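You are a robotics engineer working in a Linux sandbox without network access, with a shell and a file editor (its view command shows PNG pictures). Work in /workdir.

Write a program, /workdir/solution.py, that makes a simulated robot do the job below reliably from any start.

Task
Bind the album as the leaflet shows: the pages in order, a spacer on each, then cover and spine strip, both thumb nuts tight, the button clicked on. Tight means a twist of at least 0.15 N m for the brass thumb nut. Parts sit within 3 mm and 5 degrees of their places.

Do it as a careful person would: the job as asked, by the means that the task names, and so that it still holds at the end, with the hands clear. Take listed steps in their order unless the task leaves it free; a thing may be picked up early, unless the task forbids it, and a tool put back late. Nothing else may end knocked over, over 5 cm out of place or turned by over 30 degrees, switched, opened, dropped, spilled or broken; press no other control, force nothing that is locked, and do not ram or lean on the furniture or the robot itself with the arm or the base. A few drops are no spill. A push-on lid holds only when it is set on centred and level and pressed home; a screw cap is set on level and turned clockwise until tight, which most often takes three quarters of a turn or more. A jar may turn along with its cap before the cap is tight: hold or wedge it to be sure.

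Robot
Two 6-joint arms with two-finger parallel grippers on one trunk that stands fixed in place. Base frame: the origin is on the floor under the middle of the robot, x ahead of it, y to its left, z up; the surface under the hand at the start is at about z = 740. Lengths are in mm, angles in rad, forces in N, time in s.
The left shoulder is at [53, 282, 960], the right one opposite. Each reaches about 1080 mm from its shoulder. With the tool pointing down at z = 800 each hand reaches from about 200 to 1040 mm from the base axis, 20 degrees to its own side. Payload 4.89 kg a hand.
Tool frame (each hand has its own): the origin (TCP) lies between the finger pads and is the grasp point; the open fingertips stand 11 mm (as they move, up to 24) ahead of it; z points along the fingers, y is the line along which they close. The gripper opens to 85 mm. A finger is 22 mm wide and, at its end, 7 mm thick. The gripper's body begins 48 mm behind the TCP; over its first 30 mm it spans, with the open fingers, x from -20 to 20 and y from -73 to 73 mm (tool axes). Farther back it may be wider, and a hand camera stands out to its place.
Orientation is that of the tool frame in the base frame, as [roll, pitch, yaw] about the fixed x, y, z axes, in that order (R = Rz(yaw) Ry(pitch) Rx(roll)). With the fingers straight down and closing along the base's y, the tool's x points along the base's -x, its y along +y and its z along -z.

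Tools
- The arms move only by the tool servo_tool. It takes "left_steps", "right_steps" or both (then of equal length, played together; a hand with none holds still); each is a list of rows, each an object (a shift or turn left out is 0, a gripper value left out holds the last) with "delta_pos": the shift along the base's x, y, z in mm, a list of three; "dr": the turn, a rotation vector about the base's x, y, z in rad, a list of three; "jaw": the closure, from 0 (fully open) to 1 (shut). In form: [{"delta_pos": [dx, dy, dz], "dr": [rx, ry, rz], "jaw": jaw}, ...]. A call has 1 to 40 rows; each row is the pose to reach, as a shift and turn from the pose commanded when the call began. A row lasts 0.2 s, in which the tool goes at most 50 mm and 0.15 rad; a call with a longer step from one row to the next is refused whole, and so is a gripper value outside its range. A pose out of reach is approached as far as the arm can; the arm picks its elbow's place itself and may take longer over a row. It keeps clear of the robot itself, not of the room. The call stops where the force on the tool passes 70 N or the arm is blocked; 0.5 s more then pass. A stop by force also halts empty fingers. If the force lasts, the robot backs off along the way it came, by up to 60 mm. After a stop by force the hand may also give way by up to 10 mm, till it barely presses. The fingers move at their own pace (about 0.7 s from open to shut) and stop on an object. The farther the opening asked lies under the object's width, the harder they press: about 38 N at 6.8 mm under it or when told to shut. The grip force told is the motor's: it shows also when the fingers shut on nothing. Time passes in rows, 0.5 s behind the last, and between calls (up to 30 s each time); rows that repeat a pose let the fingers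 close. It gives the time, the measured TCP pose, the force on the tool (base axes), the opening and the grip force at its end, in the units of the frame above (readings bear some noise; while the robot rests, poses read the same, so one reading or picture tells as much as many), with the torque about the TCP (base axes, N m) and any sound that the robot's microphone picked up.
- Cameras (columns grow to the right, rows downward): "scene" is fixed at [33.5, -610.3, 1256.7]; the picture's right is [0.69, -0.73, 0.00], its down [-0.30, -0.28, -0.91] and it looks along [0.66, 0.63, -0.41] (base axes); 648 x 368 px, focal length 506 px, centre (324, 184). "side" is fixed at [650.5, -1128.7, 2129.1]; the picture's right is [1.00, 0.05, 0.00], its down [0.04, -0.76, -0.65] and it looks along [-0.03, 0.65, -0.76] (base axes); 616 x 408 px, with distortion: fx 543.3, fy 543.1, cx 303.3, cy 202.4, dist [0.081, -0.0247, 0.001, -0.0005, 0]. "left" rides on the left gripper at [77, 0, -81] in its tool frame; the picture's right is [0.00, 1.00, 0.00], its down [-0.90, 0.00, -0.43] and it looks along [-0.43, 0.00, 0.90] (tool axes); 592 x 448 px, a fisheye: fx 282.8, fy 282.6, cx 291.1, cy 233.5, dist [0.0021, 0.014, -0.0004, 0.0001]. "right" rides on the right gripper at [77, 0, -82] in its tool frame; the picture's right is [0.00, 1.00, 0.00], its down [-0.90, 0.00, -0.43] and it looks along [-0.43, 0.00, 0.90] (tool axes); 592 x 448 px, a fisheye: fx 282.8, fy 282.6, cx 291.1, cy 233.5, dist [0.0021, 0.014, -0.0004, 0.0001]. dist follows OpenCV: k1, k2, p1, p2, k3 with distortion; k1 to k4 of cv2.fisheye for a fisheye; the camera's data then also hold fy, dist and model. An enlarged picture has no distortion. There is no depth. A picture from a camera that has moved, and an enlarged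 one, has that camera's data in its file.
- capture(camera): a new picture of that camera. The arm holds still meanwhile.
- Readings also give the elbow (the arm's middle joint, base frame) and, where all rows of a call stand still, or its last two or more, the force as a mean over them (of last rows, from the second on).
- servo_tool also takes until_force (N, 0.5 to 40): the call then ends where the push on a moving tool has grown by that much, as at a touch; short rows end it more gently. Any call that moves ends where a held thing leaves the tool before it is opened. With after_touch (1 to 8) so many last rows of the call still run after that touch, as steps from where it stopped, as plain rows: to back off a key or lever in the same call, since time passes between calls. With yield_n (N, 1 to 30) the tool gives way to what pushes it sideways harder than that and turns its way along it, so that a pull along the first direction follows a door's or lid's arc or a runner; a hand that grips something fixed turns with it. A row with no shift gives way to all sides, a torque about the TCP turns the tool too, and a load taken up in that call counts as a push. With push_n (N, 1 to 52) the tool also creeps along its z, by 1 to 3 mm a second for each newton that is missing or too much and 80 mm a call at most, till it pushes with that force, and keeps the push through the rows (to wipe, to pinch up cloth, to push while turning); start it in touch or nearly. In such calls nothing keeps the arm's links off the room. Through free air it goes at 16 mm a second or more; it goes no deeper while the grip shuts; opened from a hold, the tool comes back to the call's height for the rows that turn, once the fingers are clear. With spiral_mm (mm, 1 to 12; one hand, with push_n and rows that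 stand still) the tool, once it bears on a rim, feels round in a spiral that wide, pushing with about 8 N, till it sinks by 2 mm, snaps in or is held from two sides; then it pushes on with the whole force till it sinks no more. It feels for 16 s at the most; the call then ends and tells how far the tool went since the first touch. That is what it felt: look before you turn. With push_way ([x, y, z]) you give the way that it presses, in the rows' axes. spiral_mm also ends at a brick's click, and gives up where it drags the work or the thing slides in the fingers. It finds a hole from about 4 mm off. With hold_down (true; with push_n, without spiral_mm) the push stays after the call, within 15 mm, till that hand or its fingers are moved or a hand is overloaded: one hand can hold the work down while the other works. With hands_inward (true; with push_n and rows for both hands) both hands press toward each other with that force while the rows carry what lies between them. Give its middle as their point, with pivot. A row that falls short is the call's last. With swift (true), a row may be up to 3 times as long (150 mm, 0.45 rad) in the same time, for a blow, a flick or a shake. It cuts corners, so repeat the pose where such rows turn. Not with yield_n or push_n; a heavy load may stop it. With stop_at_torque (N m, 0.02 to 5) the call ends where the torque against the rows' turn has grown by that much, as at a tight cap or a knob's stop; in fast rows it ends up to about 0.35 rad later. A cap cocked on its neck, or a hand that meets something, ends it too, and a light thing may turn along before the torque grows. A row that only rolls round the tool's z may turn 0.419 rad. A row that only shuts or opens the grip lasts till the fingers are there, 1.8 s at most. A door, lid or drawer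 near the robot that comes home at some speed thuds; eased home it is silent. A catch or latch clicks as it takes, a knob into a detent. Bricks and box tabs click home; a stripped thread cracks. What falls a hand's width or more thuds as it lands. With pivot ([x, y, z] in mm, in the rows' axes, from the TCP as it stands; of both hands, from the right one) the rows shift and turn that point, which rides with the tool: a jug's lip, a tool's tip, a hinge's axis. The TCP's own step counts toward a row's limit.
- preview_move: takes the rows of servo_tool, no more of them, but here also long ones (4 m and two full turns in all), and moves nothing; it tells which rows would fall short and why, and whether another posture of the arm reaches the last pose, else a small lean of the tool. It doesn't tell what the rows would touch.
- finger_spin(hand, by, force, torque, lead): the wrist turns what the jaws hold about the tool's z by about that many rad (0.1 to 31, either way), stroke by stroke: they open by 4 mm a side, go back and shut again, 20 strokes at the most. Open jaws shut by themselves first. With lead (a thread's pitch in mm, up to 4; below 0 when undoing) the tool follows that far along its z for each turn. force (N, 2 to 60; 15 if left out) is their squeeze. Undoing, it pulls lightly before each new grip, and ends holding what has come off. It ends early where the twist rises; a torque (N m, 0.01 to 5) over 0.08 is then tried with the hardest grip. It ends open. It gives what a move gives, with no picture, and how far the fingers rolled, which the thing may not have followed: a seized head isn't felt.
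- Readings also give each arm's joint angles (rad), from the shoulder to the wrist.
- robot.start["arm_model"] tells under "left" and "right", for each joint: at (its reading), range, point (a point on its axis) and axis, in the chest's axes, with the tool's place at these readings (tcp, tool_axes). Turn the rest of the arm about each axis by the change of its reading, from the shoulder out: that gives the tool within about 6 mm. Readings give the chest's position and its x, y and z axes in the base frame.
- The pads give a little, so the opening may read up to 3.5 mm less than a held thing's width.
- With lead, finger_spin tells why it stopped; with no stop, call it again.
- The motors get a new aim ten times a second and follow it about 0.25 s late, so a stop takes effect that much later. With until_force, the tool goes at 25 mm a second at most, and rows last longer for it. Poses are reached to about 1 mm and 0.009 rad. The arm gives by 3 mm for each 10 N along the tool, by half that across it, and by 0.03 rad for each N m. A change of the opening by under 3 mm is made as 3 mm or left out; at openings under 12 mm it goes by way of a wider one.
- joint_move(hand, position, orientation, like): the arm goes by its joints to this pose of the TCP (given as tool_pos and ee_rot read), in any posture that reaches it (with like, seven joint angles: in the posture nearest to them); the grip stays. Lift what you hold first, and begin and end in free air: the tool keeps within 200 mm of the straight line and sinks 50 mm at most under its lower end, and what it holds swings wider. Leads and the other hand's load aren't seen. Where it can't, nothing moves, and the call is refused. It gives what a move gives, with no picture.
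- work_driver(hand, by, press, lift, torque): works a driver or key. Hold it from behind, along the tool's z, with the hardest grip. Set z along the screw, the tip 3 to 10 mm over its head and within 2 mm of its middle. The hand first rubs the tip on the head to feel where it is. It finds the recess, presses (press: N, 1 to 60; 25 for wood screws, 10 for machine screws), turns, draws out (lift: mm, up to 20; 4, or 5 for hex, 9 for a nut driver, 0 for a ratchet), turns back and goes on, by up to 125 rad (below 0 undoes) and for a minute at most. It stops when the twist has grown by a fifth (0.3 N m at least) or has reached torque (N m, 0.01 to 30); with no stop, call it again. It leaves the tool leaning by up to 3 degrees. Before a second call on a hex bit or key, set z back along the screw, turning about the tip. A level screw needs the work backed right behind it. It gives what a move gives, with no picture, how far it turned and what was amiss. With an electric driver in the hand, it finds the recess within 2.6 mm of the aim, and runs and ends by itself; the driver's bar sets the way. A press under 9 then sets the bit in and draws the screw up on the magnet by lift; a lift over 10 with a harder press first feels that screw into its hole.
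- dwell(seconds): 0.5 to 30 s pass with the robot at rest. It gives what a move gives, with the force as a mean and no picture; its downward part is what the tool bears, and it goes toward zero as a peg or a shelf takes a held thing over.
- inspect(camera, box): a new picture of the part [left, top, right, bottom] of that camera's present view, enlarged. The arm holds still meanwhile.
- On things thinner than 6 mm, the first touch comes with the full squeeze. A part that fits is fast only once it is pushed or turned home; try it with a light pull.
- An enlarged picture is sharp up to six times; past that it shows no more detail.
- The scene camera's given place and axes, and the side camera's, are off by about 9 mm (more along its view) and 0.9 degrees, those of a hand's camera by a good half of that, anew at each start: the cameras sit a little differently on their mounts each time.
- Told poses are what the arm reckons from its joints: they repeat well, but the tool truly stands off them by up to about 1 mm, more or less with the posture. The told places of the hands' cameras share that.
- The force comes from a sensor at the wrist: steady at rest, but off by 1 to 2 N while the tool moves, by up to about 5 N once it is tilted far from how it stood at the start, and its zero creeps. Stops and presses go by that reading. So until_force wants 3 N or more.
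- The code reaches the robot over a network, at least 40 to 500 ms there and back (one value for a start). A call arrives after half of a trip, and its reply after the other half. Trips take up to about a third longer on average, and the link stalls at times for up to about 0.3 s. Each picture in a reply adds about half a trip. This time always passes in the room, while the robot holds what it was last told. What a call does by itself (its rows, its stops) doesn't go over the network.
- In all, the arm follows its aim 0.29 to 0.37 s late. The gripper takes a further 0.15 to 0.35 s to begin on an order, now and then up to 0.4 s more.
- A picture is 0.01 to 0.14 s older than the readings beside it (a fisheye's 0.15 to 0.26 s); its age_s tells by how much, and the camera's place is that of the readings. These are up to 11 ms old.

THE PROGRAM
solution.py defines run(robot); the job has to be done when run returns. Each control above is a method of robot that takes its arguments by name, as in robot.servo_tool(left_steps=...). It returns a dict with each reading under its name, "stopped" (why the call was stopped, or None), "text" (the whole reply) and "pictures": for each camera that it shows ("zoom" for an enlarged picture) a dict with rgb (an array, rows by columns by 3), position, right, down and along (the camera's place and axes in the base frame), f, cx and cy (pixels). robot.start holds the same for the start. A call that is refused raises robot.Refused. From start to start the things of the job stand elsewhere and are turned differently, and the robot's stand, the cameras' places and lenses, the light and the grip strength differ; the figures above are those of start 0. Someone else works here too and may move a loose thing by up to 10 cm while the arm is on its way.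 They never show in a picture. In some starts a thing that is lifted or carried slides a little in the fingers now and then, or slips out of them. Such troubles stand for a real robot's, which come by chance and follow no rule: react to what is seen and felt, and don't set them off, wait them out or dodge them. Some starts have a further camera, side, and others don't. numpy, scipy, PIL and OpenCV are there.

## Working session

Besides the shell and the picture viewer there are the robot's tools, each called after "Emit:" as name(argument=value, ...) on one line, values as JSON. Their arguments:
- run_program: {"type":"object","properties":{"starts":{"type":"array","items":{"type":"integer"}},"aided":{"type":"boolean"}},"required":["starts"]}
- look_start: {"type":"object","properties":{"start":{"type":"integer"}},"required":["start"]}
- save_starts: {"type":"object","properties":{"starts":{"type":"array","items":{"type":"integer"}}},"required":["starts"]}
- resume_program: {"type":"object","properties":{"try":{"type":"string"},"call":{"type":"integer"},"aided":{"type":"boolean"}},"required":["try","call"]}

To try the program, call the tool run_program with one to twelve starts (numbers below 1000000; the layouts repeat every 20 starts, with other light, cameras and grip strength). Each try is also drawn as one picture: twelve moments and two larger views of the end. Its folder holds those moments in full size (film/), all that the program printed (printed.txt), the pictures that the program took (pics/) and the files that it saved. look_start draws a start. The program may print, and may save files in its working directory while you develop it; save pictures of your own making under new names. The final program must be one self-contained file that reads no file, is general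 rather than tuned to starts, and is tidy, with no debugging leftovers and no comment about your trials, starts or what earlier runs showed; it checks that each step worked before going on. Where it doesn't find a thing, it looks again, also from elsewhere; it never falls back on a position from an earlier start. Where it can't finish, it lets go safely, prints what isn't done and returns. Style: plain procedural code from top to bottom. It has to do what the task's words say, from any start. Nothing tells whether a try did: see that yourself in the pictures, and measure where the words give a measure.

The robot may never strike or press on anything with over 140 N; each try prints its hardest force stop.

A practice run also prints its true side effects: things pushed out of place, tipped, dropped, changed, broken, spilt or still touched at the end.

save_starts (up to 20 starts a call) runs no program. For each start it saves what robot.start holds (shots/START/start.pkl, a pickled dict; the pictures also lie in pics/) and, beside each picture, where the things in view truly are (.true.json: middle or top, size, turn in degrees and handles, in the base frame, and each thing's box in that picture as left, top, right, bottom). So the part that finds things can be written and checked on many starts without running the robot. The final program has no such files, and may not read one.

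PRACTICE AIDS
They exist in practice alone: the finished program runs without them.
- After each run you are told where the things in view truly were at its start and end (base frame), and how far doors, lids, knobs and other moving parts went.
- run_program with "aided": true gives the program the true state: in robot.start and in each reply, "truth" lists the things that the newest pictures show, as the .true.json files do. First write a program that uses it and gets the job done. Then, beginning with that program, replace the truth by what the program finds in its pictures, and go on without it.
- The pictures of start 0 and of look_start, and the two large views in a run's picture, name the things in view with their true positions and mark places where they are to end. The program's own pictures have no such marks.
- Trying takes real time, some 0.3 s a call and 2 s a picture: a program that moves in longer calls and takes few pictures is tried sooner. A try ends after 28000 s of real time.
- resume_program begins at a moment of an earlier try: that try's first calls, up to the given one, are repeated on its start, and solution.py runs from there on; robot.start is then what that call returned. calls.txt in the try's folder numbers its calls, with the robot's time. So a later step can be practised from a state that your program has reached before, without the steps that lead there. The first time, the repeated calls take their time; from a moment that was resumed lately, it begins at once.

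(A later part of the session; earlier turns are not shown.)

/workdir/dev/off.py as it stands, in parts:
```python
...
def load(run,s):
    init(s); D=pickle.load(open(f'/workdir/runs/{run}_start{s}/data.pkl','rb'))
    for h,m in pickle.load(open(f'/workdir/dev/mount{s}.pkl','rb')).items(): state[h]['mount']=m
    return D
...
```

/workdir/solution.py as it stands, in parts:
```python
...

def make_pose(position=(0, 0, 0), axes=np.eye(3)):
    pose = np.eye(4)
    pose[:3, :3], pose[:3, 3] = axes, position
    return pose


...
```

Emit:
run_program(starts=[110,131,152,173,194,215,236,257,278,299,320,341])

```text
start 110: the program ran to its end; ended at 1138 s after 518 calls; force stops 0; side effects: none; picture: runs/034_start110/film.png
truly, at the start (base frame, mm): green album page middle [783.0, 295.0, 762.0], turned -90.0 degrees; kraft spacer middle [783.0, -280.0, 761.0], turned -90.0 degrees; pink album page middle [678.0, 95.0, 762.0], turned -90.0 degrees; kraft spacer middle [783.0, -327.0, 761.0], turned -90.0 degrees; yellow album page middle [811.0, 145.0, 762.0], turned -90.0 degrees; kraft spacer middle [783.0, -374.0, 761.0], turned -90.0 degrees; blue album page middle [678.0, 195.0, 762.0], turned -90.0 degrees; kraft spacer middle [811.0, -233.0, 761.0], turned -90.0 degrees; album front cover middle [678.0, -155.0, 764.0], turned -90.0 degrees; red spine strip middle [678.0, -230.0, 760.0], turned -90.0 degrees; brass thumb nut middle [700.0, -98.0, 755.0], turned -112.0 degrees; brass thumb nut middle [856.0, -187.0, 755.0], turned 102.0 degrees; ivory cover button middle [826.0, 69.0, 755.0], turned 151.0 degrees; album back cover middle [653.0, -30.0, 783.0], turned -90.0 degrees; album project board middle [723.0, -30.0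, 752.0], turned -90.0 degrees
truly, at the end (base frame, mm): green album page middle [653.0, -30.0, 767.0], turned -91.0 degrees; kraft spacer middle [653.0, -11.0, 768.0], turned -91.0 degrees; pink album page middle [653.0, -29.0, 774.0], turned -91.0 degrees; kraft spacer middle [653.0, -11.0, 775.0], turned -91.0 degrees; yellow album page middle [652.0, -29.0, 780.0], turned -91.0 degrees; kraft spacer middle [653.0, -11.0, 781.0], turned -91.0 degrees; blue album page middle [652.0, -30.0, 786.0], turned -90.0 degrees; kraft spacer middle [653.0, -11.0, 788.0], turned -90.0 degrees; album front cover middle [652.0, -29.0, 795.0], turned -91.0 degrees; red spine strip middle [652.0, -11.0, 794.0], turned -91.0 degrees; brass thumb nut middle [693.0, -12.0, 802.0], turned -131.0 degrees; brass thumb nut middle [613.0, -10.0, 802.0], turned 20.0 degrees; ivory cover button middle [647.0, -37.0, 799.0], turned 61.0 degrees; album leaflet middle [994.0, -68.0, 873.0], turned -89.0 degrees; album project board middle [723.0, -30.0, 752.0], turned -90.0 degrees; album back cover middle [653.0, -30.0, 783.0], turned -91.0 degrees
A part has slipped out of the left hand.
The green page is not in place yet: looking for it again.
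The spacer is not in place yet: looking for it again.
The nut is tight, at 0.32 N m.
The nut is tight, at 0.31 N m.
The button has clicked.
The album is bound.

start 131: the program ran to its end; ended at 1207 s after 512 calls; force stops 0; side effects: none; picture: runs/034_start131/film.png
truly, at the start (base frame, mm): green album page middle [683.0, 295.0, 762.0], turned -90.0 degrees; kraft spacer middle [683.0, -280.0, 761.0], turned -90.0 degrees; pink album page middle [578.0, 95.0, 762.0], turned -90.0 degrees; kraft spacer middle [683.0, -327.0, 761.0], turned -90.0 degrees; yellow album page middle [711.0, 145.0, 762.0], turned -90.0 degrees; kraft spacer middle [683.0, -374.0, 761.0], turned -90.0 degrees; blue album page middle [578.0, 195.0, 762.0], turned -90.0 degrees; kraft spacer middle [711.0, -233.0, 761.0], turned -90.0 degrees; album front cover middle [578.0, -155.0, 764.0], turned -90.0 degrees; red spine strip middle [578.0, -230.0, 760.0], turned -90.0 degrees; brass thumb nut middle [599.0, -101.0, 755.0], turned 87.0 degrees; brass thumb nut middle [683.0, 32.0, 755.0], turned -35.0 degrees; ivory cover button middle [654.0, -74.0, 755.0], turned -146.0 degrees; album back cover middle [553.0, -30.0, 783.0], turned -90.0 degrees; album project board middle [623.0, -30.0, 752.0], turned -90.0 degrees; album leaflet middle [893.0, -16.0, 873.0], turned -90.0 degrees
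truly, at the end (base frame, mm): green album page middle [552.0, -30.0, 767.0], turned -90.0 degrees; kraft spacer middle [553.0, -11.0, 775.0], turned -90.0 degrees; pink album page middle [553.0, -30.0, 774.0], turned -90.0 degrees; kraft spacer middle [553.0, -11.0, 768.0], turned -90.0 degrees; yellow album page middle [552.0, -30.0, 780.0], turned -90.0 degrees; kraft spacer middle [552.0, -11.0, 781.0], turned -90.0 degrees; blue album page middle [553.0, -30.0, 786.0], turned -90.0 degrees; kraft spacer middle [552.0, -11.0, 788.0], turned -91.0 degrees; album front cover middle [552.0, -30.0, 795.0], turned -91.0 degrees; red spine strip middle [552.0, -11.0, 794.0], turned -91.0 degrees; brass thumb nut middle [593.0, -11.0, 802.0], turned 78.0 degrees; brass thumb nut middle [513.0, -10.0, 802.0], turned -138.0 degrees; ivory cover button middle [547.0, -38.0, 799.0], turned -57.0 degrees; album project board middle [623.0, -30.0, 752.0], turned -90.0 degrees; album back cover middle [553.0, -30.0, 783.0], turned -91.0 degrees; album leaflet middle [893.0, -16.0, 873.0], turned -90.0 degrees
The nut is tight, at 0.31 N m.
The nut is tight, at 0.33 N m.
The button has clicked.
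The album is bound.

start 152: the program ran to its end; ended at 1063 s after 521 calls; force stops 0; side effects: none; picture: runs/034_start152/film.png
truly, at the start (base frame, mm): green album page middle [683.0, 295.0, 762.0], turned -90.0 degrees; kraft spacer middle [683.0, -280.0, 761.0], turned -90.0 degrees; pink album page middle [578.0, 95.0, 762.0], turned -90.0 degrees; kraft spacer middle [683.0, -327.0, 761.0], turned -90.0 degrees; yellow album page middle [711.0, 145.0, 762.0], turned -90.0 degrees; kraft spacer middle [683.0, -374.0, 761.0], turned -90.0 degrees; blue album page middle [578.0, 195.0, 762.0], turned -90.0 degrees; kraft spacer middle [711.0, -233.0, 761.0], turned -90.0 degrees; album front cover middle [578.0, -155.0, 764.0], turned -90.0 degrees; red spine strip middle [578.0, -230.0, 760.0], turned -90.0 degrees; brass thumb nut middle [729.0, -9.0, 755.0], turned 121.0 degrees; brass thumb nut middle [682.0, -194.0, 755.0], turned 93.0 degrees; ivory cover button middle [723.0, -119.0, 755.0], turned -27.0 degrees; album back cover middle [553.0, -30.0, 783.0], turned -90.0 degrees; album project board middle [623.0, -30.0, 752.0], turned -90.0 degrees
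truly, at the end (base frame, mm): green album page middle [554.0, -30.0, 767.0], turned -91.0 degrees; kraft spacer middle [553.0, -11.0, 768.0], turned -90.0 degrees; pink album page middle [554.0, -30.0, 774.0], turned -90.0 degrees; kraft spacer middle [554.0, -11.0, 775.0], turned -90.0 degrees; yellow album page middle [554.0, -30.0, 780.0], turned -91.0 degrees; kraft spacer middle [554.0, -11.0, 781.0], turned -91.0 degrees; blue album page middle [553.0, -30.0, 786.0], turned -90.0 degrees; kraft spacer middle [553.0, -11.0, 788.0], turned -90.0 degrees; album front cover middle [553.0, -30.0, 795.0], turned -90.0 degrees; red spine strip middle [553.0, -11.0, 794.0], turned -91.0 degrees; brass thumb nut middle [514.0, -10.0, 802.0], turned 36.0 degrees; brass thumb nut middle [594.0, -11.0, 802.0], turned 14.0 degrees; ivory cover button middle [548.0, -38.0, 799.0], turned 63.0 degrees; album project board middle [623.0, -30.0, 752.0], turned -90.0 degrees; album back cover middle [554.0, -30.0, 783.0], turned -91.0 degrees; album leaflet middle [893.0, -30.0, 873.0], turned -90.0 degrees
The spacer is not in place yet: looking for it again.
The nut is not in place yet: looking for it again.
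The nut is tight, at 0.30 N m.
The nut is tight, at 0.32 N m.
The button has clicked.
The album is bound.

start 173: the program ran to its end; ended at 1035 s after 502 calls; force stops 0; side effects: none; picture: runs/034_start173/film.png
truly, at the start (base frame, mm): green album page middle [733.0, 295.0, 762.0], turned -90.0 degrees; kraft spacer middle [733.0, -280.0, 761.0], turned -90.0 degrees; pink album page middle [628.0, 95.0, 762.0], turned -90.0 degrees; kraft spacer middle [733.0, -327.0, 761.0], turned -90.0 degrees; yellow album page middle [761.0, 145.0, 762.0], turned -90.0 degrees; kraft spacer middle [733.0, -374.0, 761.0], turned -90.0 degrees; blue album page middle [628.0, 195.0, 762.0], turned -90.0 degrees; kraft spacer middle [761.0, -233.0, 761.0], turned -90.0 degrees; album front cover middle [628.0, -155.0, 764.0], turned -90.0 degrees; red spine strip middle [628.0, -230.0, 760.0], turned -90.0 degrees; brass thumb nut middle [809.0, -161.0, 755.0], turned 45.0 degrees; brass thumb nut middle [731.0, -27.0, 755.0], turned -99.0 degrees; ivory cover button middle [776.0, 23.0, 755.0], turned 45.0 degrees; album back cover middle [603.0, -30.0, 783.0], turned -90.0 degrees; album project board middle [673.0, -30.0, 752.0], turned -90.0 degrees; album leaflet middle [947.0, -47.0, 873.0], turned -90.0 degrees
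truly, at the end (base frame, mm): green album page middle [603.0, -30.0, 767.0], turned -91.0 degrees; kraft spacer middle [603.0, -11.0, 768.0], turned -91.0 degrees; pink album page middle [603.0, -30.0, 774.0], turned -91.0 degrees; kraft spacer middle [603.0, -11.0, 781.0], turned -91.0 degrees; yellow album page middle [603.0, -30.0, 780.0], turned -91.0 degrees; kraft spacer middle [603.0, -11.0, 775.0], turned -91.0 degrees; blue album page middle [602.0, -30.0, 786.0], turned -91.0 degrees; kraft spacer middle [603.0, -11.0, 788.0], turned -91.0 degrees; album front cover middle [602.0, -30.0, 795.0], turned -91.0 degrees; red spine strip middle [603.0, -11.0, 794.0], turned -91.0 degrees; brass thumb nut middle [563.0, -10.0, 802.0], turned -36.0 degrees; brass thumb nut middle [643.0, -11.0, 802.0], turned 172.0 degrees; ivory cover button middle [597.0, -38.0, 799.0], turned -45.0 degrees; album project board middle [673.0, -30.0, 752.0], turned -90.0 degrees; album back cover middle [603.0, -30.0, 783.0], turned -91.0 degrees; album leaflet middle [947.0, -47.0, 873.0], turned -90.0 degrees
The nut is tight, at 0.30 N m.
The nut is tight, at 0.30 N m.
The button has clicked.
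The album is bound.

start 194: the program ran to its end; ended at 1047 s after 512 calls; force stops 0; side effects: none; picture: runs/034_start194/film.png
truly, at the start (base frame, mm): green album page middle [683.0, 295.0, 762.0], turned -90.0 degrees; kraft spacer middle [683.0, -280.0, 761.0], turned -90.0 degrees; pink album page middle [578.0, 95.0, 762.0], turned -90.0 degrees; kraft spacer middle [683.0, -327.0, 761.0], turned -90.0 degrees; yellow album page middle [711.0, 145.0, 762.0], turned -90.0 degrees; kraft spacer middle [683.0, -374.0, 761.0], turned -90.0 degrees; blue album page middle [578.0, 195.0, 762.0], turned -90.0 degrees; kraft spacer middle [711.0, -233.0, 761.0], turned -90.0 degrees; album front cover middle [578.0, -155.0, 764.0], turned -90.0 degrees; red spine strip middle [578.0, -230.0, 760.0], turned -90.0 degrees; brass thumb nut middle [731.0, 52.0, 755.0], turned 151.0 degrees; brass thumb nut middle [769.0, -136.0, 755.0], turned 92.0 degrees; ivory cover button middle [749.0, 93.0, 755.0], turned 94.0 degrees; album back cover middle [553.0, -30.0, 783.0], turned -90.0 degrees; album project board middle [623.0, -30.0, 752.0], turned -90.0 degrees; album leaflet middle [893.0, -30.0, 873.0], turned -90.0 degrees
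truly, at the end (base frame, mm): green album page middle [553.0, -30.0, 767.0], turned -91.0 degrees; kraft spacer middle [553.0, -12.0, 775.0], turned -91.0 degrees; pink album page middle [553.0, -30.0, 774.0], turned -91.0 degrees; kraft spacer middle [554.0, -12.0, 768.0], turned -91.0 degrees; yellow album page middle [552.0, -30.0, 780.0], turned -91.0 degrees; kraft spacer middle [553.0, -11.0, 781.0], turned -91.0 degrees; blue album page middle [553.0, -30.0, 786.0], turned -90.0 degrees; kraft spacer middle [553.0, -11.0, 788.0], turned -90.0 degrees; album front cover middle [552.0, -30.0, 795.0], turned -90.0 degrees; red spine strip middle [552.0, -11.0, 794.0], turned -90.0 degrees; brass thumb nut middle [593.0, -12.0, 802.0], turned 78.0 degrees; brass thumb nut middle [513.0, -10.0, 802.0], turned 92.0 degrees; ivory cover button middle [547.0, -38.0, 799.0], turned 5.0 degrees; album project board middle [623.0, -30.0, 752.0], turned -90.0 degrees; album back cover middle [553.0, -30.0, 783.0], turned -91.0 degrees; album leaflet middle [893.0, -30.0, 873.0], turned -90.0 degrees
A part has slipped out of the left hand.
The blue page is not in place yet: looking for it again.
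The nut is tight, at 0.32 N m.
The nut is tight, at 0.32 N m.
The button has clicked.
The album is bound.

start 215: the program ran to its end; ended at 1226 s after 550 calls; force stops 0; side effects: none; picture: runs/034_start215/film.png
truly, at the start (base frame, mm): green album page middle [733.0, 345.0, 762.0], turned -90.0 degrees; kraft spacer middle [733.0, -230.0, 761.0], turned -90.0 degrees; pink album page middle [628.0, 145.0, 762.0], turned -90.0 degrees; kraft spacer middle [733.0, -277.0, 761.0], turned -90.0 degrees; yellow album page middle [761.0, 195.0, 762.0], turned -90.0 degrees; kraft spacer middle [733.0, -324.0, 761.0], turned -90.0 degrees; blue album page middle [628.0, 245.0, 762.0], turned -90.0 degrees; kraft spacer middle [761.0, -183.0, 761.0], turned -90.0 degrees; album front cover middle [628.0, -105.0, 764.0], turned -90.0 degrees; red spine strip middle [628.0, -180.0, 760.0], turned -90.0 degrees; brass thumb nut middle [772.0, 0.0, 755.0], turned 45.0 degrees; brass thumb nut middle [721.0, -114.0, 755.0], turned -61.0 degrees; ivory cover button middle [685.0, -43.0, 755.0], turned 161.0 degrees; album back cover middle [603.0, 20.0, 783.0], turned -90.0 degrees; album project board middle [673.0, 20.0, 752.0], turned -90.0 degrees
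truly, at the end (base frame, mm): green album page middle [603.0, 20.0, 767.0], turned -90.0 degrees; kraft spacer middle [603.0, 39.0, 768.0], turned -90.0 degrees; pink album page middle [603.0, 20.0, 774.0], turned -90.0 degrees; kraft spacer middle [603.0, 39.0, 781.0], turned -90.0 degrees; yellow album page middle [603.0, 20.0, 780.0], turned -90.0 degrees; kraft spacer middle [603.0, 39.0, 775.0], turned -90.0 degrees; blue album page middle [602.0, 20.0, 786.0], turned -90.0 degrees; kraft spacer middle [603.0, 39.0, 788.0], turned -90.0 degrees; album front cover middle [602.0, 20.0, 795.0], turned -90.0 degrees; red spine strip middle [603.0, 39.0, 794.0], turned -90.0 degrees; brass thumb nut middle [563.0, 40.0, 802.0], turned -52.0 degrees; brass thumb nut middle [643.0, 38.0, 802.0], turned -155.0 degrees; ivory cover button middle [597.0, 12.0, 799.0], turned -109.0 degrees; album back cover middle [603.0, 20.0, 783.0], turned -91.0 degrees; album project board middle [673.0, 20.0, 752.0], turned -90.0 degrees; album leaflet middle [942.0, 35.0, 873.0], turned -90.0 degrees
The blue page is not in place yet: looking for it again.
The nut is tight, at 0.31 N m.
The nut is tight, at 0.34 N m.
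The button has clicked.
The album is bound.

start 236: the program ran to its end; ended at 1041 s after 520 calls; force stops 0; side effects: none; picture: runs/034_start236/film.png
truly, at the start (base frame, mm): green album page middle [783.0, 345.0, 762.0], turned -90.0 degrees; kraft spacer middle [783.0, -230.0, 761.0], turned -90.0 degrees; pink album page middle [678.0, 145.0, 762.0], turned -90.0 degrees; kraft spacer middle [783.0, -277.0, 761.0], turned -90.0 degrees; yellow album page middle [811.0, 195.0, 762.0], turned -90.0 degrees; kraft spacer middle [783.0, -324.0, 761.0], turned -90.0 degrees; blue album page middle [678.0, 245.0, 762.0], turned -90.0 degrees; kraft spacer middle [811.0, -183.0, 761.0], turned -90.0 degrees; album front cover middle [678.0, -105.0, 764.0], turned -90.0 degrees; red spine strip middle [678.0, -180.0, 760.0], turned -90.0 degrees; brass thumb nut middle [868.0, -75.0, 755.0], turned -22.0 degrees; brass thumb nut middle [818.0, 44.0, 755.0], turned 72.0 degrees; ivory cover button middle [813.0, 135.0, 755.0], turned -5.0 degrees; album back cover middle [653.0, 20.0, 783.0], turned -90.0 degrees; album project board middle [723.0, 20.0, 752.0], turned -90.0 degrees
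truly, at the end (base frame, mm): green album page middle [653.0, 20.0, 767.0], turned -90.0 degrees; kraft spacer middle [652.0, 38.0, 768.0], turned -91.0 degrees; pink album page middle [652.0, 20.0, 774.0], turned -90.0 degrees; kraft spacer middle [652.0, 38.0, 781.0], turned -90.0 degrees; yellow album page middle [652.0, 19.0, 780.0], turned -91.0 degrees; kraft spacer middle [652.0, 38.0, 775.0], turned -91.0 degrees; blue album page middle [653.0, 19.0, 786.0], turned -90.0 degrees; kraft spacer middle [653.0, 38.0, 788.0], turned -91.0 degrees; album front cover middle [652.0, 19.0, 795.0], turned -91.0 degrees; red spine strip middle [652.0, 38.0, 794.0], turned -91.0 degrees; brass thumb nut middle [613.0, 39.0, 802.0], turned -22.0 degrees; brass thumb nut middle [693.0, 38.0, 802.0], turned -5.0 degrees; ivory cover button middle [647.0, 11.0, 799.0], turned -95.0 degrees; album project board middle [723.0, 20.0, 752.0], turned -90.0 degrees; album back cover middle [653.0, 20.0, 783.0], turned -91.0 degrees; album leaflet middle [993.0, 20.0, 873.0], turned -90.0 degrees
The nut is tight, at 0.30 N m.
The nut is not in place yet: looking for it again.
A part has slipped out of the right hand.
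The nut is not in place yet: looking for it again.
The nut is tight, at 0.30 N m.
The button has clicked.
The album is bound.

start 257: the program ran to its end; ended at 1096 s after 523 calls; force stops 0; side effects: none; picture: runs/034_start257/film.png
truly, at the start (base frame, mm): green album page middle [733.0, 295.0, 762.0], turned -90.0 degrees; kraft spacer middle [733.0, -280.0, 761.0], turned -90.0 degrees; pink album page middle [628.0, 95.0, 762.0], turned -90.0 degrees; kraft spacer middle [733.0, -327.0, 761.0], turned -90.0 degrees; yellow album page middle [761.0, 145.0, 762.0], turned -90.0 degrees; kraft spacer middle [733.0, -374.0, 761.0], turned -90.0 degrees; blue album page middle [628.0, 195.0, 762.0], turned -90.0 degrees; kraft spacer middle [761.0, -233.0, 761.0], turned -90.0 degrees; album front cover middle [628.0, -155.0, 764.0], turned -90.0 degrees; red spine strip middle [628.0, -230.0, 760.0], turned -90.0 degrees; brass thumb nut middle [771.0, -41.0, 755.0], turned 122.0 degrees; brass thumb nut middle [788.0, 44.0, 755.0], turned 96.0 degrees; ivory cover button middle [780.0, -91.0, 755.0], turned 155.0 degrees; album back cover middle [603.0, -30.0, 783.0], turned -90.0 degrees; album project board middle [673.0, -30.0, 752.0], turned -90.0 degrees
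truly, at the end (base frame, mm): green album page middle [604.0, -29.0, 767.0], turned -90.0 degrees; kraft spacer middle [604.0, -11.0, 781.0], turned -90.0 degrees; pink album page middle [604.0, -29.0, 774.0], turned -90.0 degrees; kraft spacer middle [604.0, -10.0, 768.0], turned -90.0 degrees; yellow album page middle [604.0, -30.0, 780.0], turned -90.0 degrees; kraft spacer middle [603.0, -11.0, 775.0], turned -90.0 degrees; blue album page middle [604.0, -29.0, 786.0], turned -90.0 degrees; kraft spacer middle [604.0, -10.0, 788.0], turned -90.0 degrees; album front cover middle [603.0, -29.0, 795.0], turned -90.0 degrees; red spine strip middle [604.0, -10.0, 794.0], turned -90.0 degrees; brass thumb nut middle [564.0, -10.0, 802.0], turned 37.0 degrees; brass thumb nut middle [644.0, -10.0, 802.0], turned 1.0 degrees; ivory cover button middle [598.0, -37.0, 799.0], turned -117.0 degrees; album project board middle [673.0, -30.0, 752.0], turned -90.0 degrees; album back cover middle [604.0, -29.0, 783.0], turned -90.0 degrees; album leaflet middle [945.0, 12.0, 873.0], turned -89.0 degrees
The nut is tight, at 0.33 N m.
The nut is tight, at 0.30 N m.
The button is not in place yet: looking for it again.
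The button has clicked.
The album is bound.

start 278: the program ran to its end; ended at 1145 s after 488 calls; force stops 0; side effects: none; picture: runs/034_start278/film.png
truly, at the start (base frame, mm): green album page middle [683.0, 295.0, 762.0], turned -90.0 degrees; kraft spacer middle [683.0, -280.0, 761.0], turned -90.0 degrees; pink album page middle [578.0, 95.0, 762.0], turned -90.0 degrees; kraft spacer middle [683.0, -327.0, 761.0], turned -90.0 degrees; yellow album page middle [711.0, 145.0, 762.0], turned -90.0 degrees; kraft spacer middle [683.0, -374.0, 761.0], turned -90.0 degrees; blue album page middle [578.0, 195.0, 762.0], turned -90.0 degrees; kraft spacer middle [711.0, -233.0, 761.0], turned -90.0 degrees; album front cover middle [578.0, -155.0, 764.0], turned -90.0 degrees; red spine strip middle [578.0, -230.0, 760.0], turned -90.0 degrees; brass thumb nut middle [674.0, -45.0, 755.0], turned 139.0 degrees; brass thumb nut middle [762.0, -45.0, 755.0], turned -8.0 degrees; ivory cover button middle [719.0, 83.0, 755.0], turned 126.0 degrees; album back cover middle [553.0, -30.0, 783.0], turned -90.0 degrees; album project board middle [623.0, -30.0, 752.0], turned -90.0 degrees; album leaflet middle [896.0, -22.0, 873.0], turned -91.0 degrees
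truly, at the end (base frame, mm): green album page middle [552.0, -30.0, 767.0], turned -90.0 degrees; kraft spacer middle [552.0, -11.0, 775.0], turned -90.0 degrees; pink album page middle [553.0, -30.0, 774.0], turned -90.0 degrees; kraft spacer middle [552.0, -11.0, 768.0], turned -90.0 degrees; yellow album page middle [552.0, -30.0, 780.0], turned -90.0 degrees; kraft spacer middle [551.0, -11.0, 781.0], turned -90.0 degrees; blue album page middle [552.0, -30.0, 786.0], turned -90.0 degrees; kraft spacer middle [552.0, -11.0, 788.0], turned -90.0 degrees; album front cover middle [551.0, -30.0, 795.0], turned -90.0 degrees; red spine strip middle [551.0, -11.0, 794.0], turned -90.0 degrees; brass thumb nut middle [592.0, -11.0, 802.0], turned 67.0 degrees; brass thumb nut middle [512.0, -11.0, 802.0], turned -85.0 degrees; ivory cover button middle [547.0, -38.0, 799.0], turned 36.0 degrees; album project board middle [623.0, -30.0, 752.0], turned -90.0 degrees; album back cover middle [552.0, -30.0, 783.0], turned -90.0 degrees; album leaflet middle [896.0, -22.0, 873.0], turned -91.0 degrees
The nut is tight, at 0.30 N m.
The nut is tight, at 0.35 N m.
The button has clicked.
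The album is bound.

start 299: the program ran to its end; ended at 959 s after 465 calls; force stops 0; side effects: none; picture: runs/034_start299/film.png
truly, at the start (base frame, mm): green album page middle [683.0, 295.0, 762.0], turned -90.0 degrees; kraft spacer middle [683.0, -280.0, 761.0], turned -90.0 degrees; pink album page middle [578.0, 95.0, 762.0], turned -90.0 degrees; kraft spacer middle [683.0, -327.0, 761.0], turned -90.0 degrees; yellow album page middle [711.0, 145.0, 762.0], turned -90.0 degrees; kraft spacer middle [683.0, -374.0, 761.0], turned -90.0 degrees; blue album page middle [578.0, 195.0, 762.0], turned -90.0 degrees; kraft spacer middle [711.0, -233.0, 761.0], turned -90.0 degrees; album front cover middle [578.0, -155.0, 764.0], turned -90.0 degrees; red spine strip middle [578.0, -230.0, 760.0], turned -90.0 degrees; brass thumb nut middle [742.0, 59.0, 755.0], turned 66.0 degrees; brass thumb nut middle [682.0, 19.0, 755.0], turned -62.0 degrees; ivory cover button middle [699.0, 62.0, 755.0], turned 69.0 degrees; album back cover middle [553.0, -30.0, 783.0], turned -90.0 degrees; album project board middle [623.0, -30.0, 752.0], turned -90.0 degrees; album leaflet middle [893.0, -30.0, 873.0], turned -90.0 degrees
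truly, at the end (base frame, mm): green album page middle [554.0, -30.0, 767.0], turned -89.0 degrees; kraft spacer middle [554.0, -11.0, 768.0], turned -89.0 degrees; pink album page middle [553.0, -30.0, 774.0], turned -89.0 degrees; kraft spacer middle [554.0, -11.0, 775.0], turned -90.0 degrees; yellow album page middle [553.0, -30.0, 780.0], turned -90.0 degrees; kraft spacer middle [554.0, -11.0, 781.0], turned -90.0 degrees; blue album page middle [553.0, -30.0, 786.0], turned -90.0 degrees; kraft spacer middle [553.0, -12.0, 788.0], turned -90.0 degrees; album front cover middle [553.0, -30.0, 795.0], turned -90.0 degrees; red spine strip middle [553.0, -12.0, 794.0], turned -90.0 degrees; brass thumb nut middle [514.0, -12.0, 802.0], turned -11.0 degrees; brass thumb nut middle [594.0, -11.0, 802.0], turned -133.0 degrees; ivory cover button middle [548.0, -38.0, 799.0], turned -20.0 degrees; album back cover middle [554.0, -30.0, 783.0], turned -90.0 degrees; album project board middle [623.0, -30.0, 752.0], turned -90.0 degrees; album leaflet middle [893.0, -30.0, 873.0], turned -90.0 degrees
The nut is tight, at 0.30 N m.
The nut is tight, at 0.30 N m.
The button has clicked.
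The album is bound.

start 320: the program ran to its end; ended at 1017 s after 528 calls; force stops 0; side effects: none; picture: runs/034_start320/film.png
truly, at the start (base frame, mm): green album page middle [733.0, 295.0, 762.0], turned -90.0 degrees; kraft spacer middle [733.0, -280.0, 761.0], turned -90.0 degrees; pink album page middle [628.0, 95.0, 762.0], turned -90.0 degrees; kraft spacer middle [733.0, -327.0, 761.0], turned -90.0 degrees; yellow album page middle [761.0, 145.0, 762.0], turned -90.0 degrees; kraft spacer middle [733.0, -374.0, 761.0], turned -90.0 degrees; blue album page middle [628.0, 195.0, 762.0], turned -90.0 degrees; kraft spacer middle [761.0, -233.0, 761.0], turned -90.0 degrees; album front cover middle [628.0, -155.0, 764.0], turned -90.0 degrees; red spine strip middle [628.0, -230.0, 760.0], turned -90.0 degrees; brass thumb nut middle [801.0, -122.0, 755.0], turned 110.0 degrees; brass thumb nut middle [755.0, 46.0, 755.0], turned -136.0 degrees; ivory cover button middle [799.0, 51.0, 755.0], turned 36.0 degrees; album back cover middle [603.0, -30.0, 783.0], turned -90.0 degrees; album project board middle [673.0, -30.0, 752.0], turned -90.0 degrees
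truly, at the end (base frame, mm): green album page middle [603.0, -30.0, 767.0], turned -90.0 degrees; kraft spacer middle [604.0, -11.0, 781.0], turned -90.0 degrees; pink album page middle [603.0, -30.0, 774.0], turned -90.0 degrees; kraft spacer middle [604.0, -11.0, 775.0], turned -90.0 degrees; yellow album page middle [603.0, -30.0, 780.0], turned -90.0 degrees; kraft spacer middle [604.0, -11.0, 768.0], turned -91.0 degrees; blue album page middle [603.0, -30.0, 786.0], turned -90.0 degrees; kraft spacer middle [604.0, -11.0, 788.0], turned -90.0 degrees; album front cover middle [603.0, -30.0, 795.0], turned -91.0 degrees; red spine strip middle [604.0, -11.0, 794.0], turned -91.0 degrees; brass thumb nut middle [564.0, -10.0, 802.0], turned 8.0 degrees; brass thumb nut middle [644.0, -11.0, 802.0], turned 150.0 degrees; ivory cover button middle [598.0, -37.0, 799.0], turned -54.0 degrees; album project board middle [673.0, -30.0, 752.0], turned -90.0 degrees; album back cover middle [603.0, -30.0, 783.0], turned -91.0 degrees; album leaflet middle [947.0, -58.0, 873.0], turned -91.0 degrees
The nut is tight, at 0.30 N m.
The nut is tight, at 0.36 N m.
The button is not in place yet: looking for it again.
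The button has clicked.
The album is bound.

start 341: the program ran to its end; ended at 1212 s after 505 calls; force stops 0; side effects: none; picture: runs/034_start341/film.png
truly, at the start (base frame, mm): green album page middle [683.0, 295.0, 762.0], turned -90.0 degrees; kraft spacer middle [683.0, -280.0, 761.0], turned -90.0 degrees; pink album page middle [578.0, 95.0, 762.0], turned -90.0 degrees; kraft spacer middle [683.0, -327.0, 761.0], turned -90.0 degrees; yellow album page middle [711.0, 145.0, 762.0], turned -90.0 degrees; kraft spacer middle [683.0, -374.0, 761.0], turned -90.0 degrees; blue album page middle [578.0, 195.0, 762.0], turned -90.0 degrees; kraft spacer middle [711.0, -233.0, 761.0], turned -90.0 degrees; album front cover middle [578.0, -155.0, 764.0], turned -90.0 degrees; red spine strip middle [578.0, -230.0, 760.0], turned -90.0 degrees; brass thumb nut middle [745.0, 45.0, 755.0], turned -15.0 degrees; brass thumb nut middle [718.0, 86.0, 755.0], turned -10.0 degrees; ivory cover button middle [610.0, 41.0, 755.0], turned -19.0 degrees; album back cover middle [553.0, -30.0, 783.0], turned -90.0 degrees; album project board middle [623.0, -30.0, 752.0], turned -90.0 degrees; album leaflet middle [899.0, 15.0, 873.0], turned -91.0 degrees
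truly, at the end (base frame, mm): green album page middle [553.0, -30.0, 767.0], turned -91.0 degrees; kraft spacer middle [553.0, -11.0, 768.0], turned -90.0 degrees; pink album page middle [553.0, -30.0, 774.0], turned -90.0 degrees; kraft spacer middle [552.0, -11.0, 781.0], turned -90.0 degrees; yellow album page middle [553.0, -30.0, 780.0], turned -90.0 degrees; kraft spacer middle [553.0, -11.0, 775.0], turned -90.0 degrees; blue album page middle [552.0, -30.0, 786.0], turned -90.0 degrees; kraft spacer middle [553.0, -11.0, 788.0], turned -90.0 degrees; album front cover middle [552.0, -30.0, 795.0], turned -90.0 degrees; red spine strip middle [552.0, -11.0, 794.0], turned -90.0 degrees; brass thumb nut middle [513.0, -10.0, 802.0], turned -99.0 degrees; brass thumb nut middle [593.0, -12.0, 802.0], turned -95.0 degrees; ivory cover button middle [547.0, -38.0, 799.0], turned -154.0 degrees; album back cover middle [553.0, -30.0, 783.0], turned -91.0 degrees; album project board middle [623.0, -30.0, 752.0], turned -90.0 degrees; album leaflet middle [899.0, 15.0, 873.0], turned -91.0 degrees
The spacer is not in place yet: looking for it again.
The nut is tight, at 0.30 N m.
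The nut is tight, at 0.30 N m.
The button has clicked.
The album is bound.
```

```bash
cd /workdir; cmp solution.py runs/034_start341/solution.py && echo same; python3 - <<'E'
import cv2, numpy as np, glob, json
S=[110,131,152,173,194,215,236,257,278,299,320,341]
def tile(p,t,w=300,h=240):
    im=cv2.imread(p); k=min(w/im.shape[1],h/im.shape[0]); im=cv2.resize(im,None,fx=k,fy=k,interpolation=cv2.INTER_AREA)
    o=np.zeros((h,w,3),np.uint8); o[:im.shape[0],:im.shape[1]]=im[:h,:w]; cv2.putText(o,t,(3,18),0,0.6,(0,255,255),2); return o
T=[tile(sorted(glob.glob(f'runs/034_start{s}/pics/*zoom.png'))[-1],str(s)) for s in S]
cv2.imwrite('/tmp/ends.png',np.vstack([np.hstack(T[i:i+4]) for i in range(0,12,4)]))
for s in [110,152,215,236,257,320,341]:
    o=[]
    for p in sorted(glob.glob(f'runs/034_start{s}/pics/*zoom.json')):
        n=int(p.split('/')[-1][:3]); J=json.load(open(p))
        lo,hi={110:(275,350),152:(255,440),215:(225,310),236:(400,500),257:(500,600),320:(500,600),341:(250,330)}[s]
        if lo<=n<=hi: o.append('%d:%d,%d,%d'%(n,*J['position']))
    print(s,' '.join(o))
E
```

```text
same
110 279:575,-29,915 282:576,-29,887 286:605,-20,942 293:605,-20,942 295:744,-233,929 298:733,-232,884 306:576,-11,918 309:576,-10,895 313:606,-20,942 318:605,-19,943 320:586,-10,961 324:576,-10,923 329:576,-11,923 332:576,-11,897 336:606,-19,943 343:606,-20,942 345:610,-156,930 348:601,-155,879
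152 257:474,-30,885 261:505,-21,942 267:506,-19,942 270:645,-233,930 273:634,-232,884 280:477,-10,918 284:476,-10,896 288:506,-19,942 293:505,-20,943 295:485,-11,961 298:476,-12,922 304:475,-12,923 307:475,-12,896 311:505,-20,942 318:506,-19,942 320:512,-156,930 323:501,-154,879 330:476,-29,916 333:476,-29,901 337:476,-29,901 340:475,-29,900 343:477,-29,900 346:476,-29,892 350:505,-19,942 357:509,-230,930 361:501,-229,883 368:476,-10,919 371:475,-11,900 375:506,-20,942 397:506,-20,942 399:616,-194,929 402:606,-193,880 410:612,-96,930 413:602,-95,880 421:516,-11,924 428:642,49,905 432:641,49,905 436:517,-13,905
215 225:555,29,942 227:664,-276,930 231:655,-277,883 238:525,39,918 241:525,39,889 246:555,30,942 253:556,31,943 256:559,245,931 259:551,246,881 269:556,31,943 271:560,245,932 274:539,246,881 282:514,21,916 285:514,20,888 289:555,31,943 295:555,29,941 297:692,-184,930 301:683,-182,883 308:526,38,918
236 434:605,28,941 436:798,-75,929 439:868,0,881 451:798,-74,929 454:867,-151,880 468:605,31,942 470:799,-76,930 473:868,1,880 481:535,39,925 488:650,106,904 492:651,104,904 495:536,31,903
257 529:556,-20,943 531:713,-94,931 533:750,-153,930 535:749,-34,930 539:702,-91,880 547:698,-38,930 550:687,-35,881 557:597,-117,919 571:597,-115,910
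320 542:556,-21,944 544:731,49,931 547:722,50,881 554:649,78,931 557:641,78,881 565:597,41,920 576:597,38,912
341 251:505,-20,942 253:511,194,930 256:500,194,880 264:475,-31,915 267:475,-31,886 271:506,-20,943 278:506,-19,942 280:643,-234,929 283:634,-232,883 290:476,-10,918 294:476,-10,896 298:506,-19,941 303:505,-20,943 305:486,-10,960 309:476,-10,922 314:475,-11,923 317:474,-12,895 321:505,-20,943 328:506,-19,942 330:512,-156,930
```

View /tmp/ends.png

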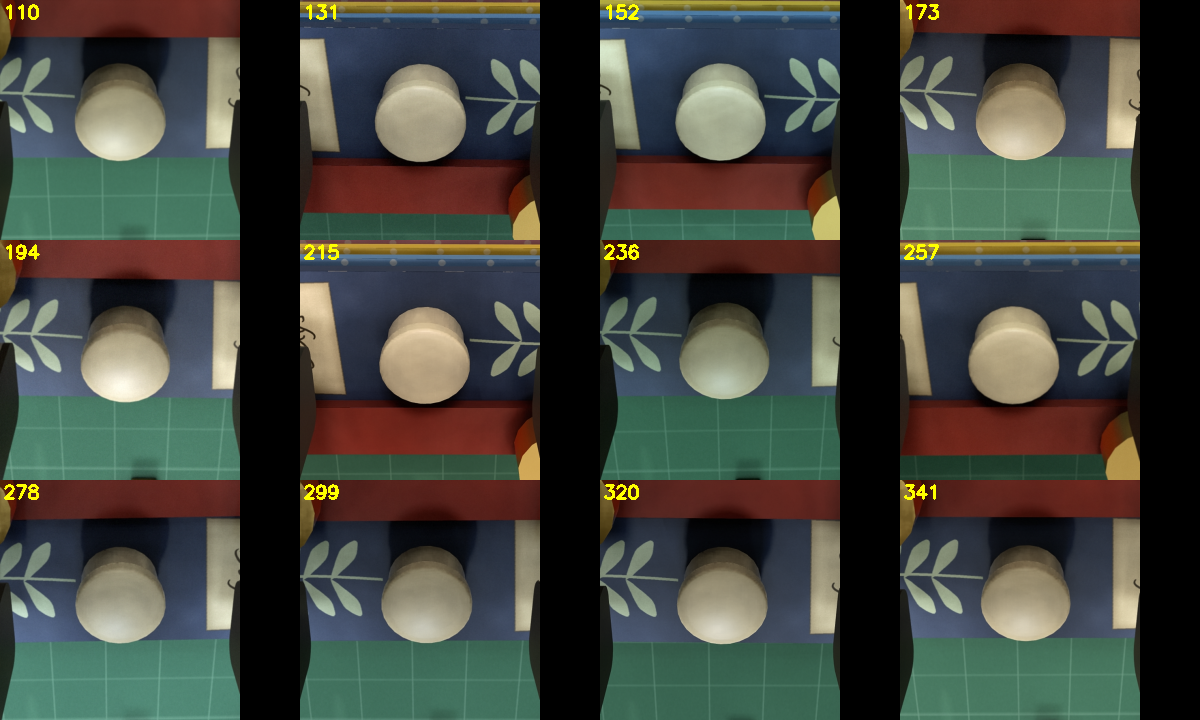

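```bash
cd /workdir; cmp solution.py runs/034_start341/solution.py && echo same; python3 - <<'E'
import cv2, numpy as np
def tile(s,n,w=300,h=230):
    im=cv2.imread(f'runs/034_start{s}/pics/{n}_zoom.png'); k=min(w/im.shape[1],h/im.shape[0]); im=cv2.resize(im,None,fx=k,fy=k,interpolation=cv2.INTER_AREA)
    o=np.zeros((h,w,3),np.uint8); o[:im.shape[0],:im.shape[1]]=im[:h,:w]; cv2.putText(o,f'{s}:{n}',(3,18),0,0.6,(0,255,255),2); return o
L=[(152,399),(152,402),(257,531),(257,539),(320,547),(215,259),(215,271),(215,274),(236,439),(236,451),(236,454),(236,470),(110,313),(152,288),(341,298)]
T=[tile(*x) for x in L]
cv2.imwrite('/tmp/retries.png',np.vstack([np.hstack(T[i:i+5]) for i in range(0,15,5)]))
E
```

```text
same
```

View /tmp/retries.png

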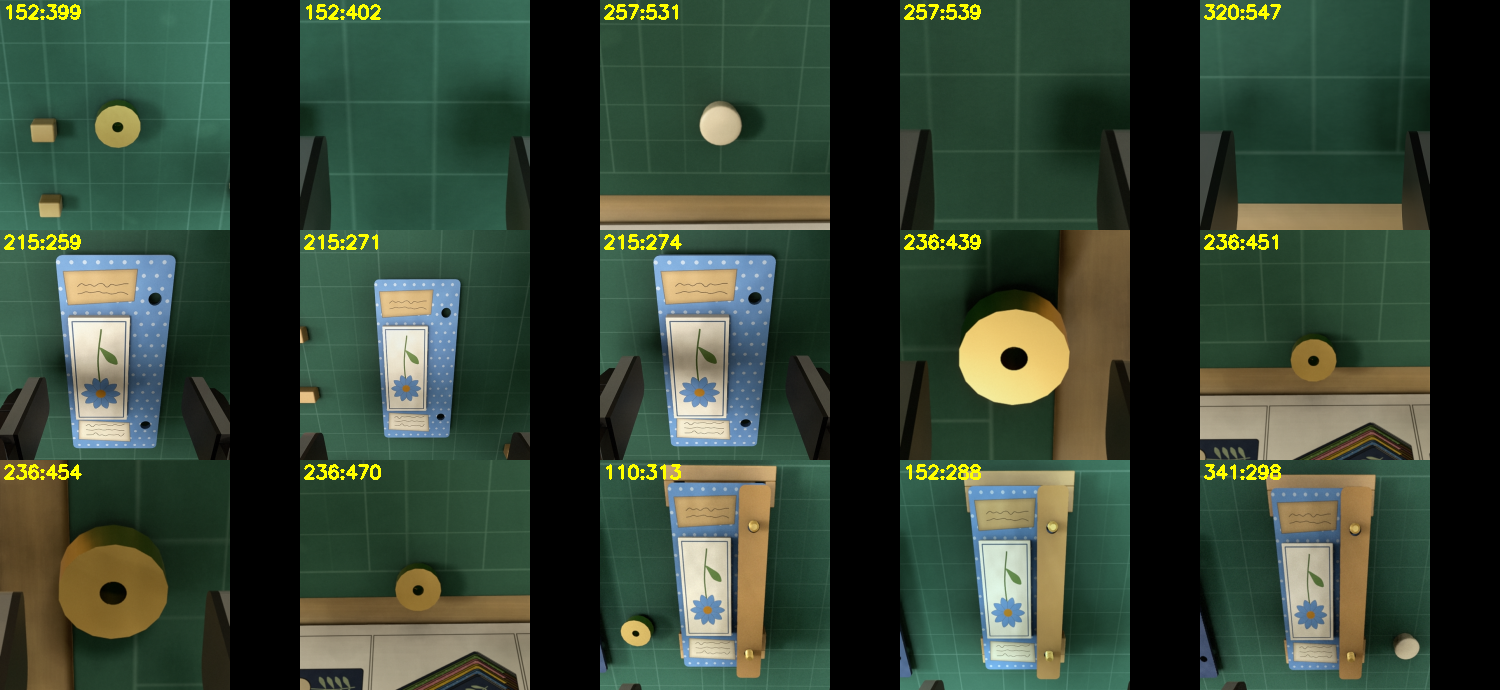

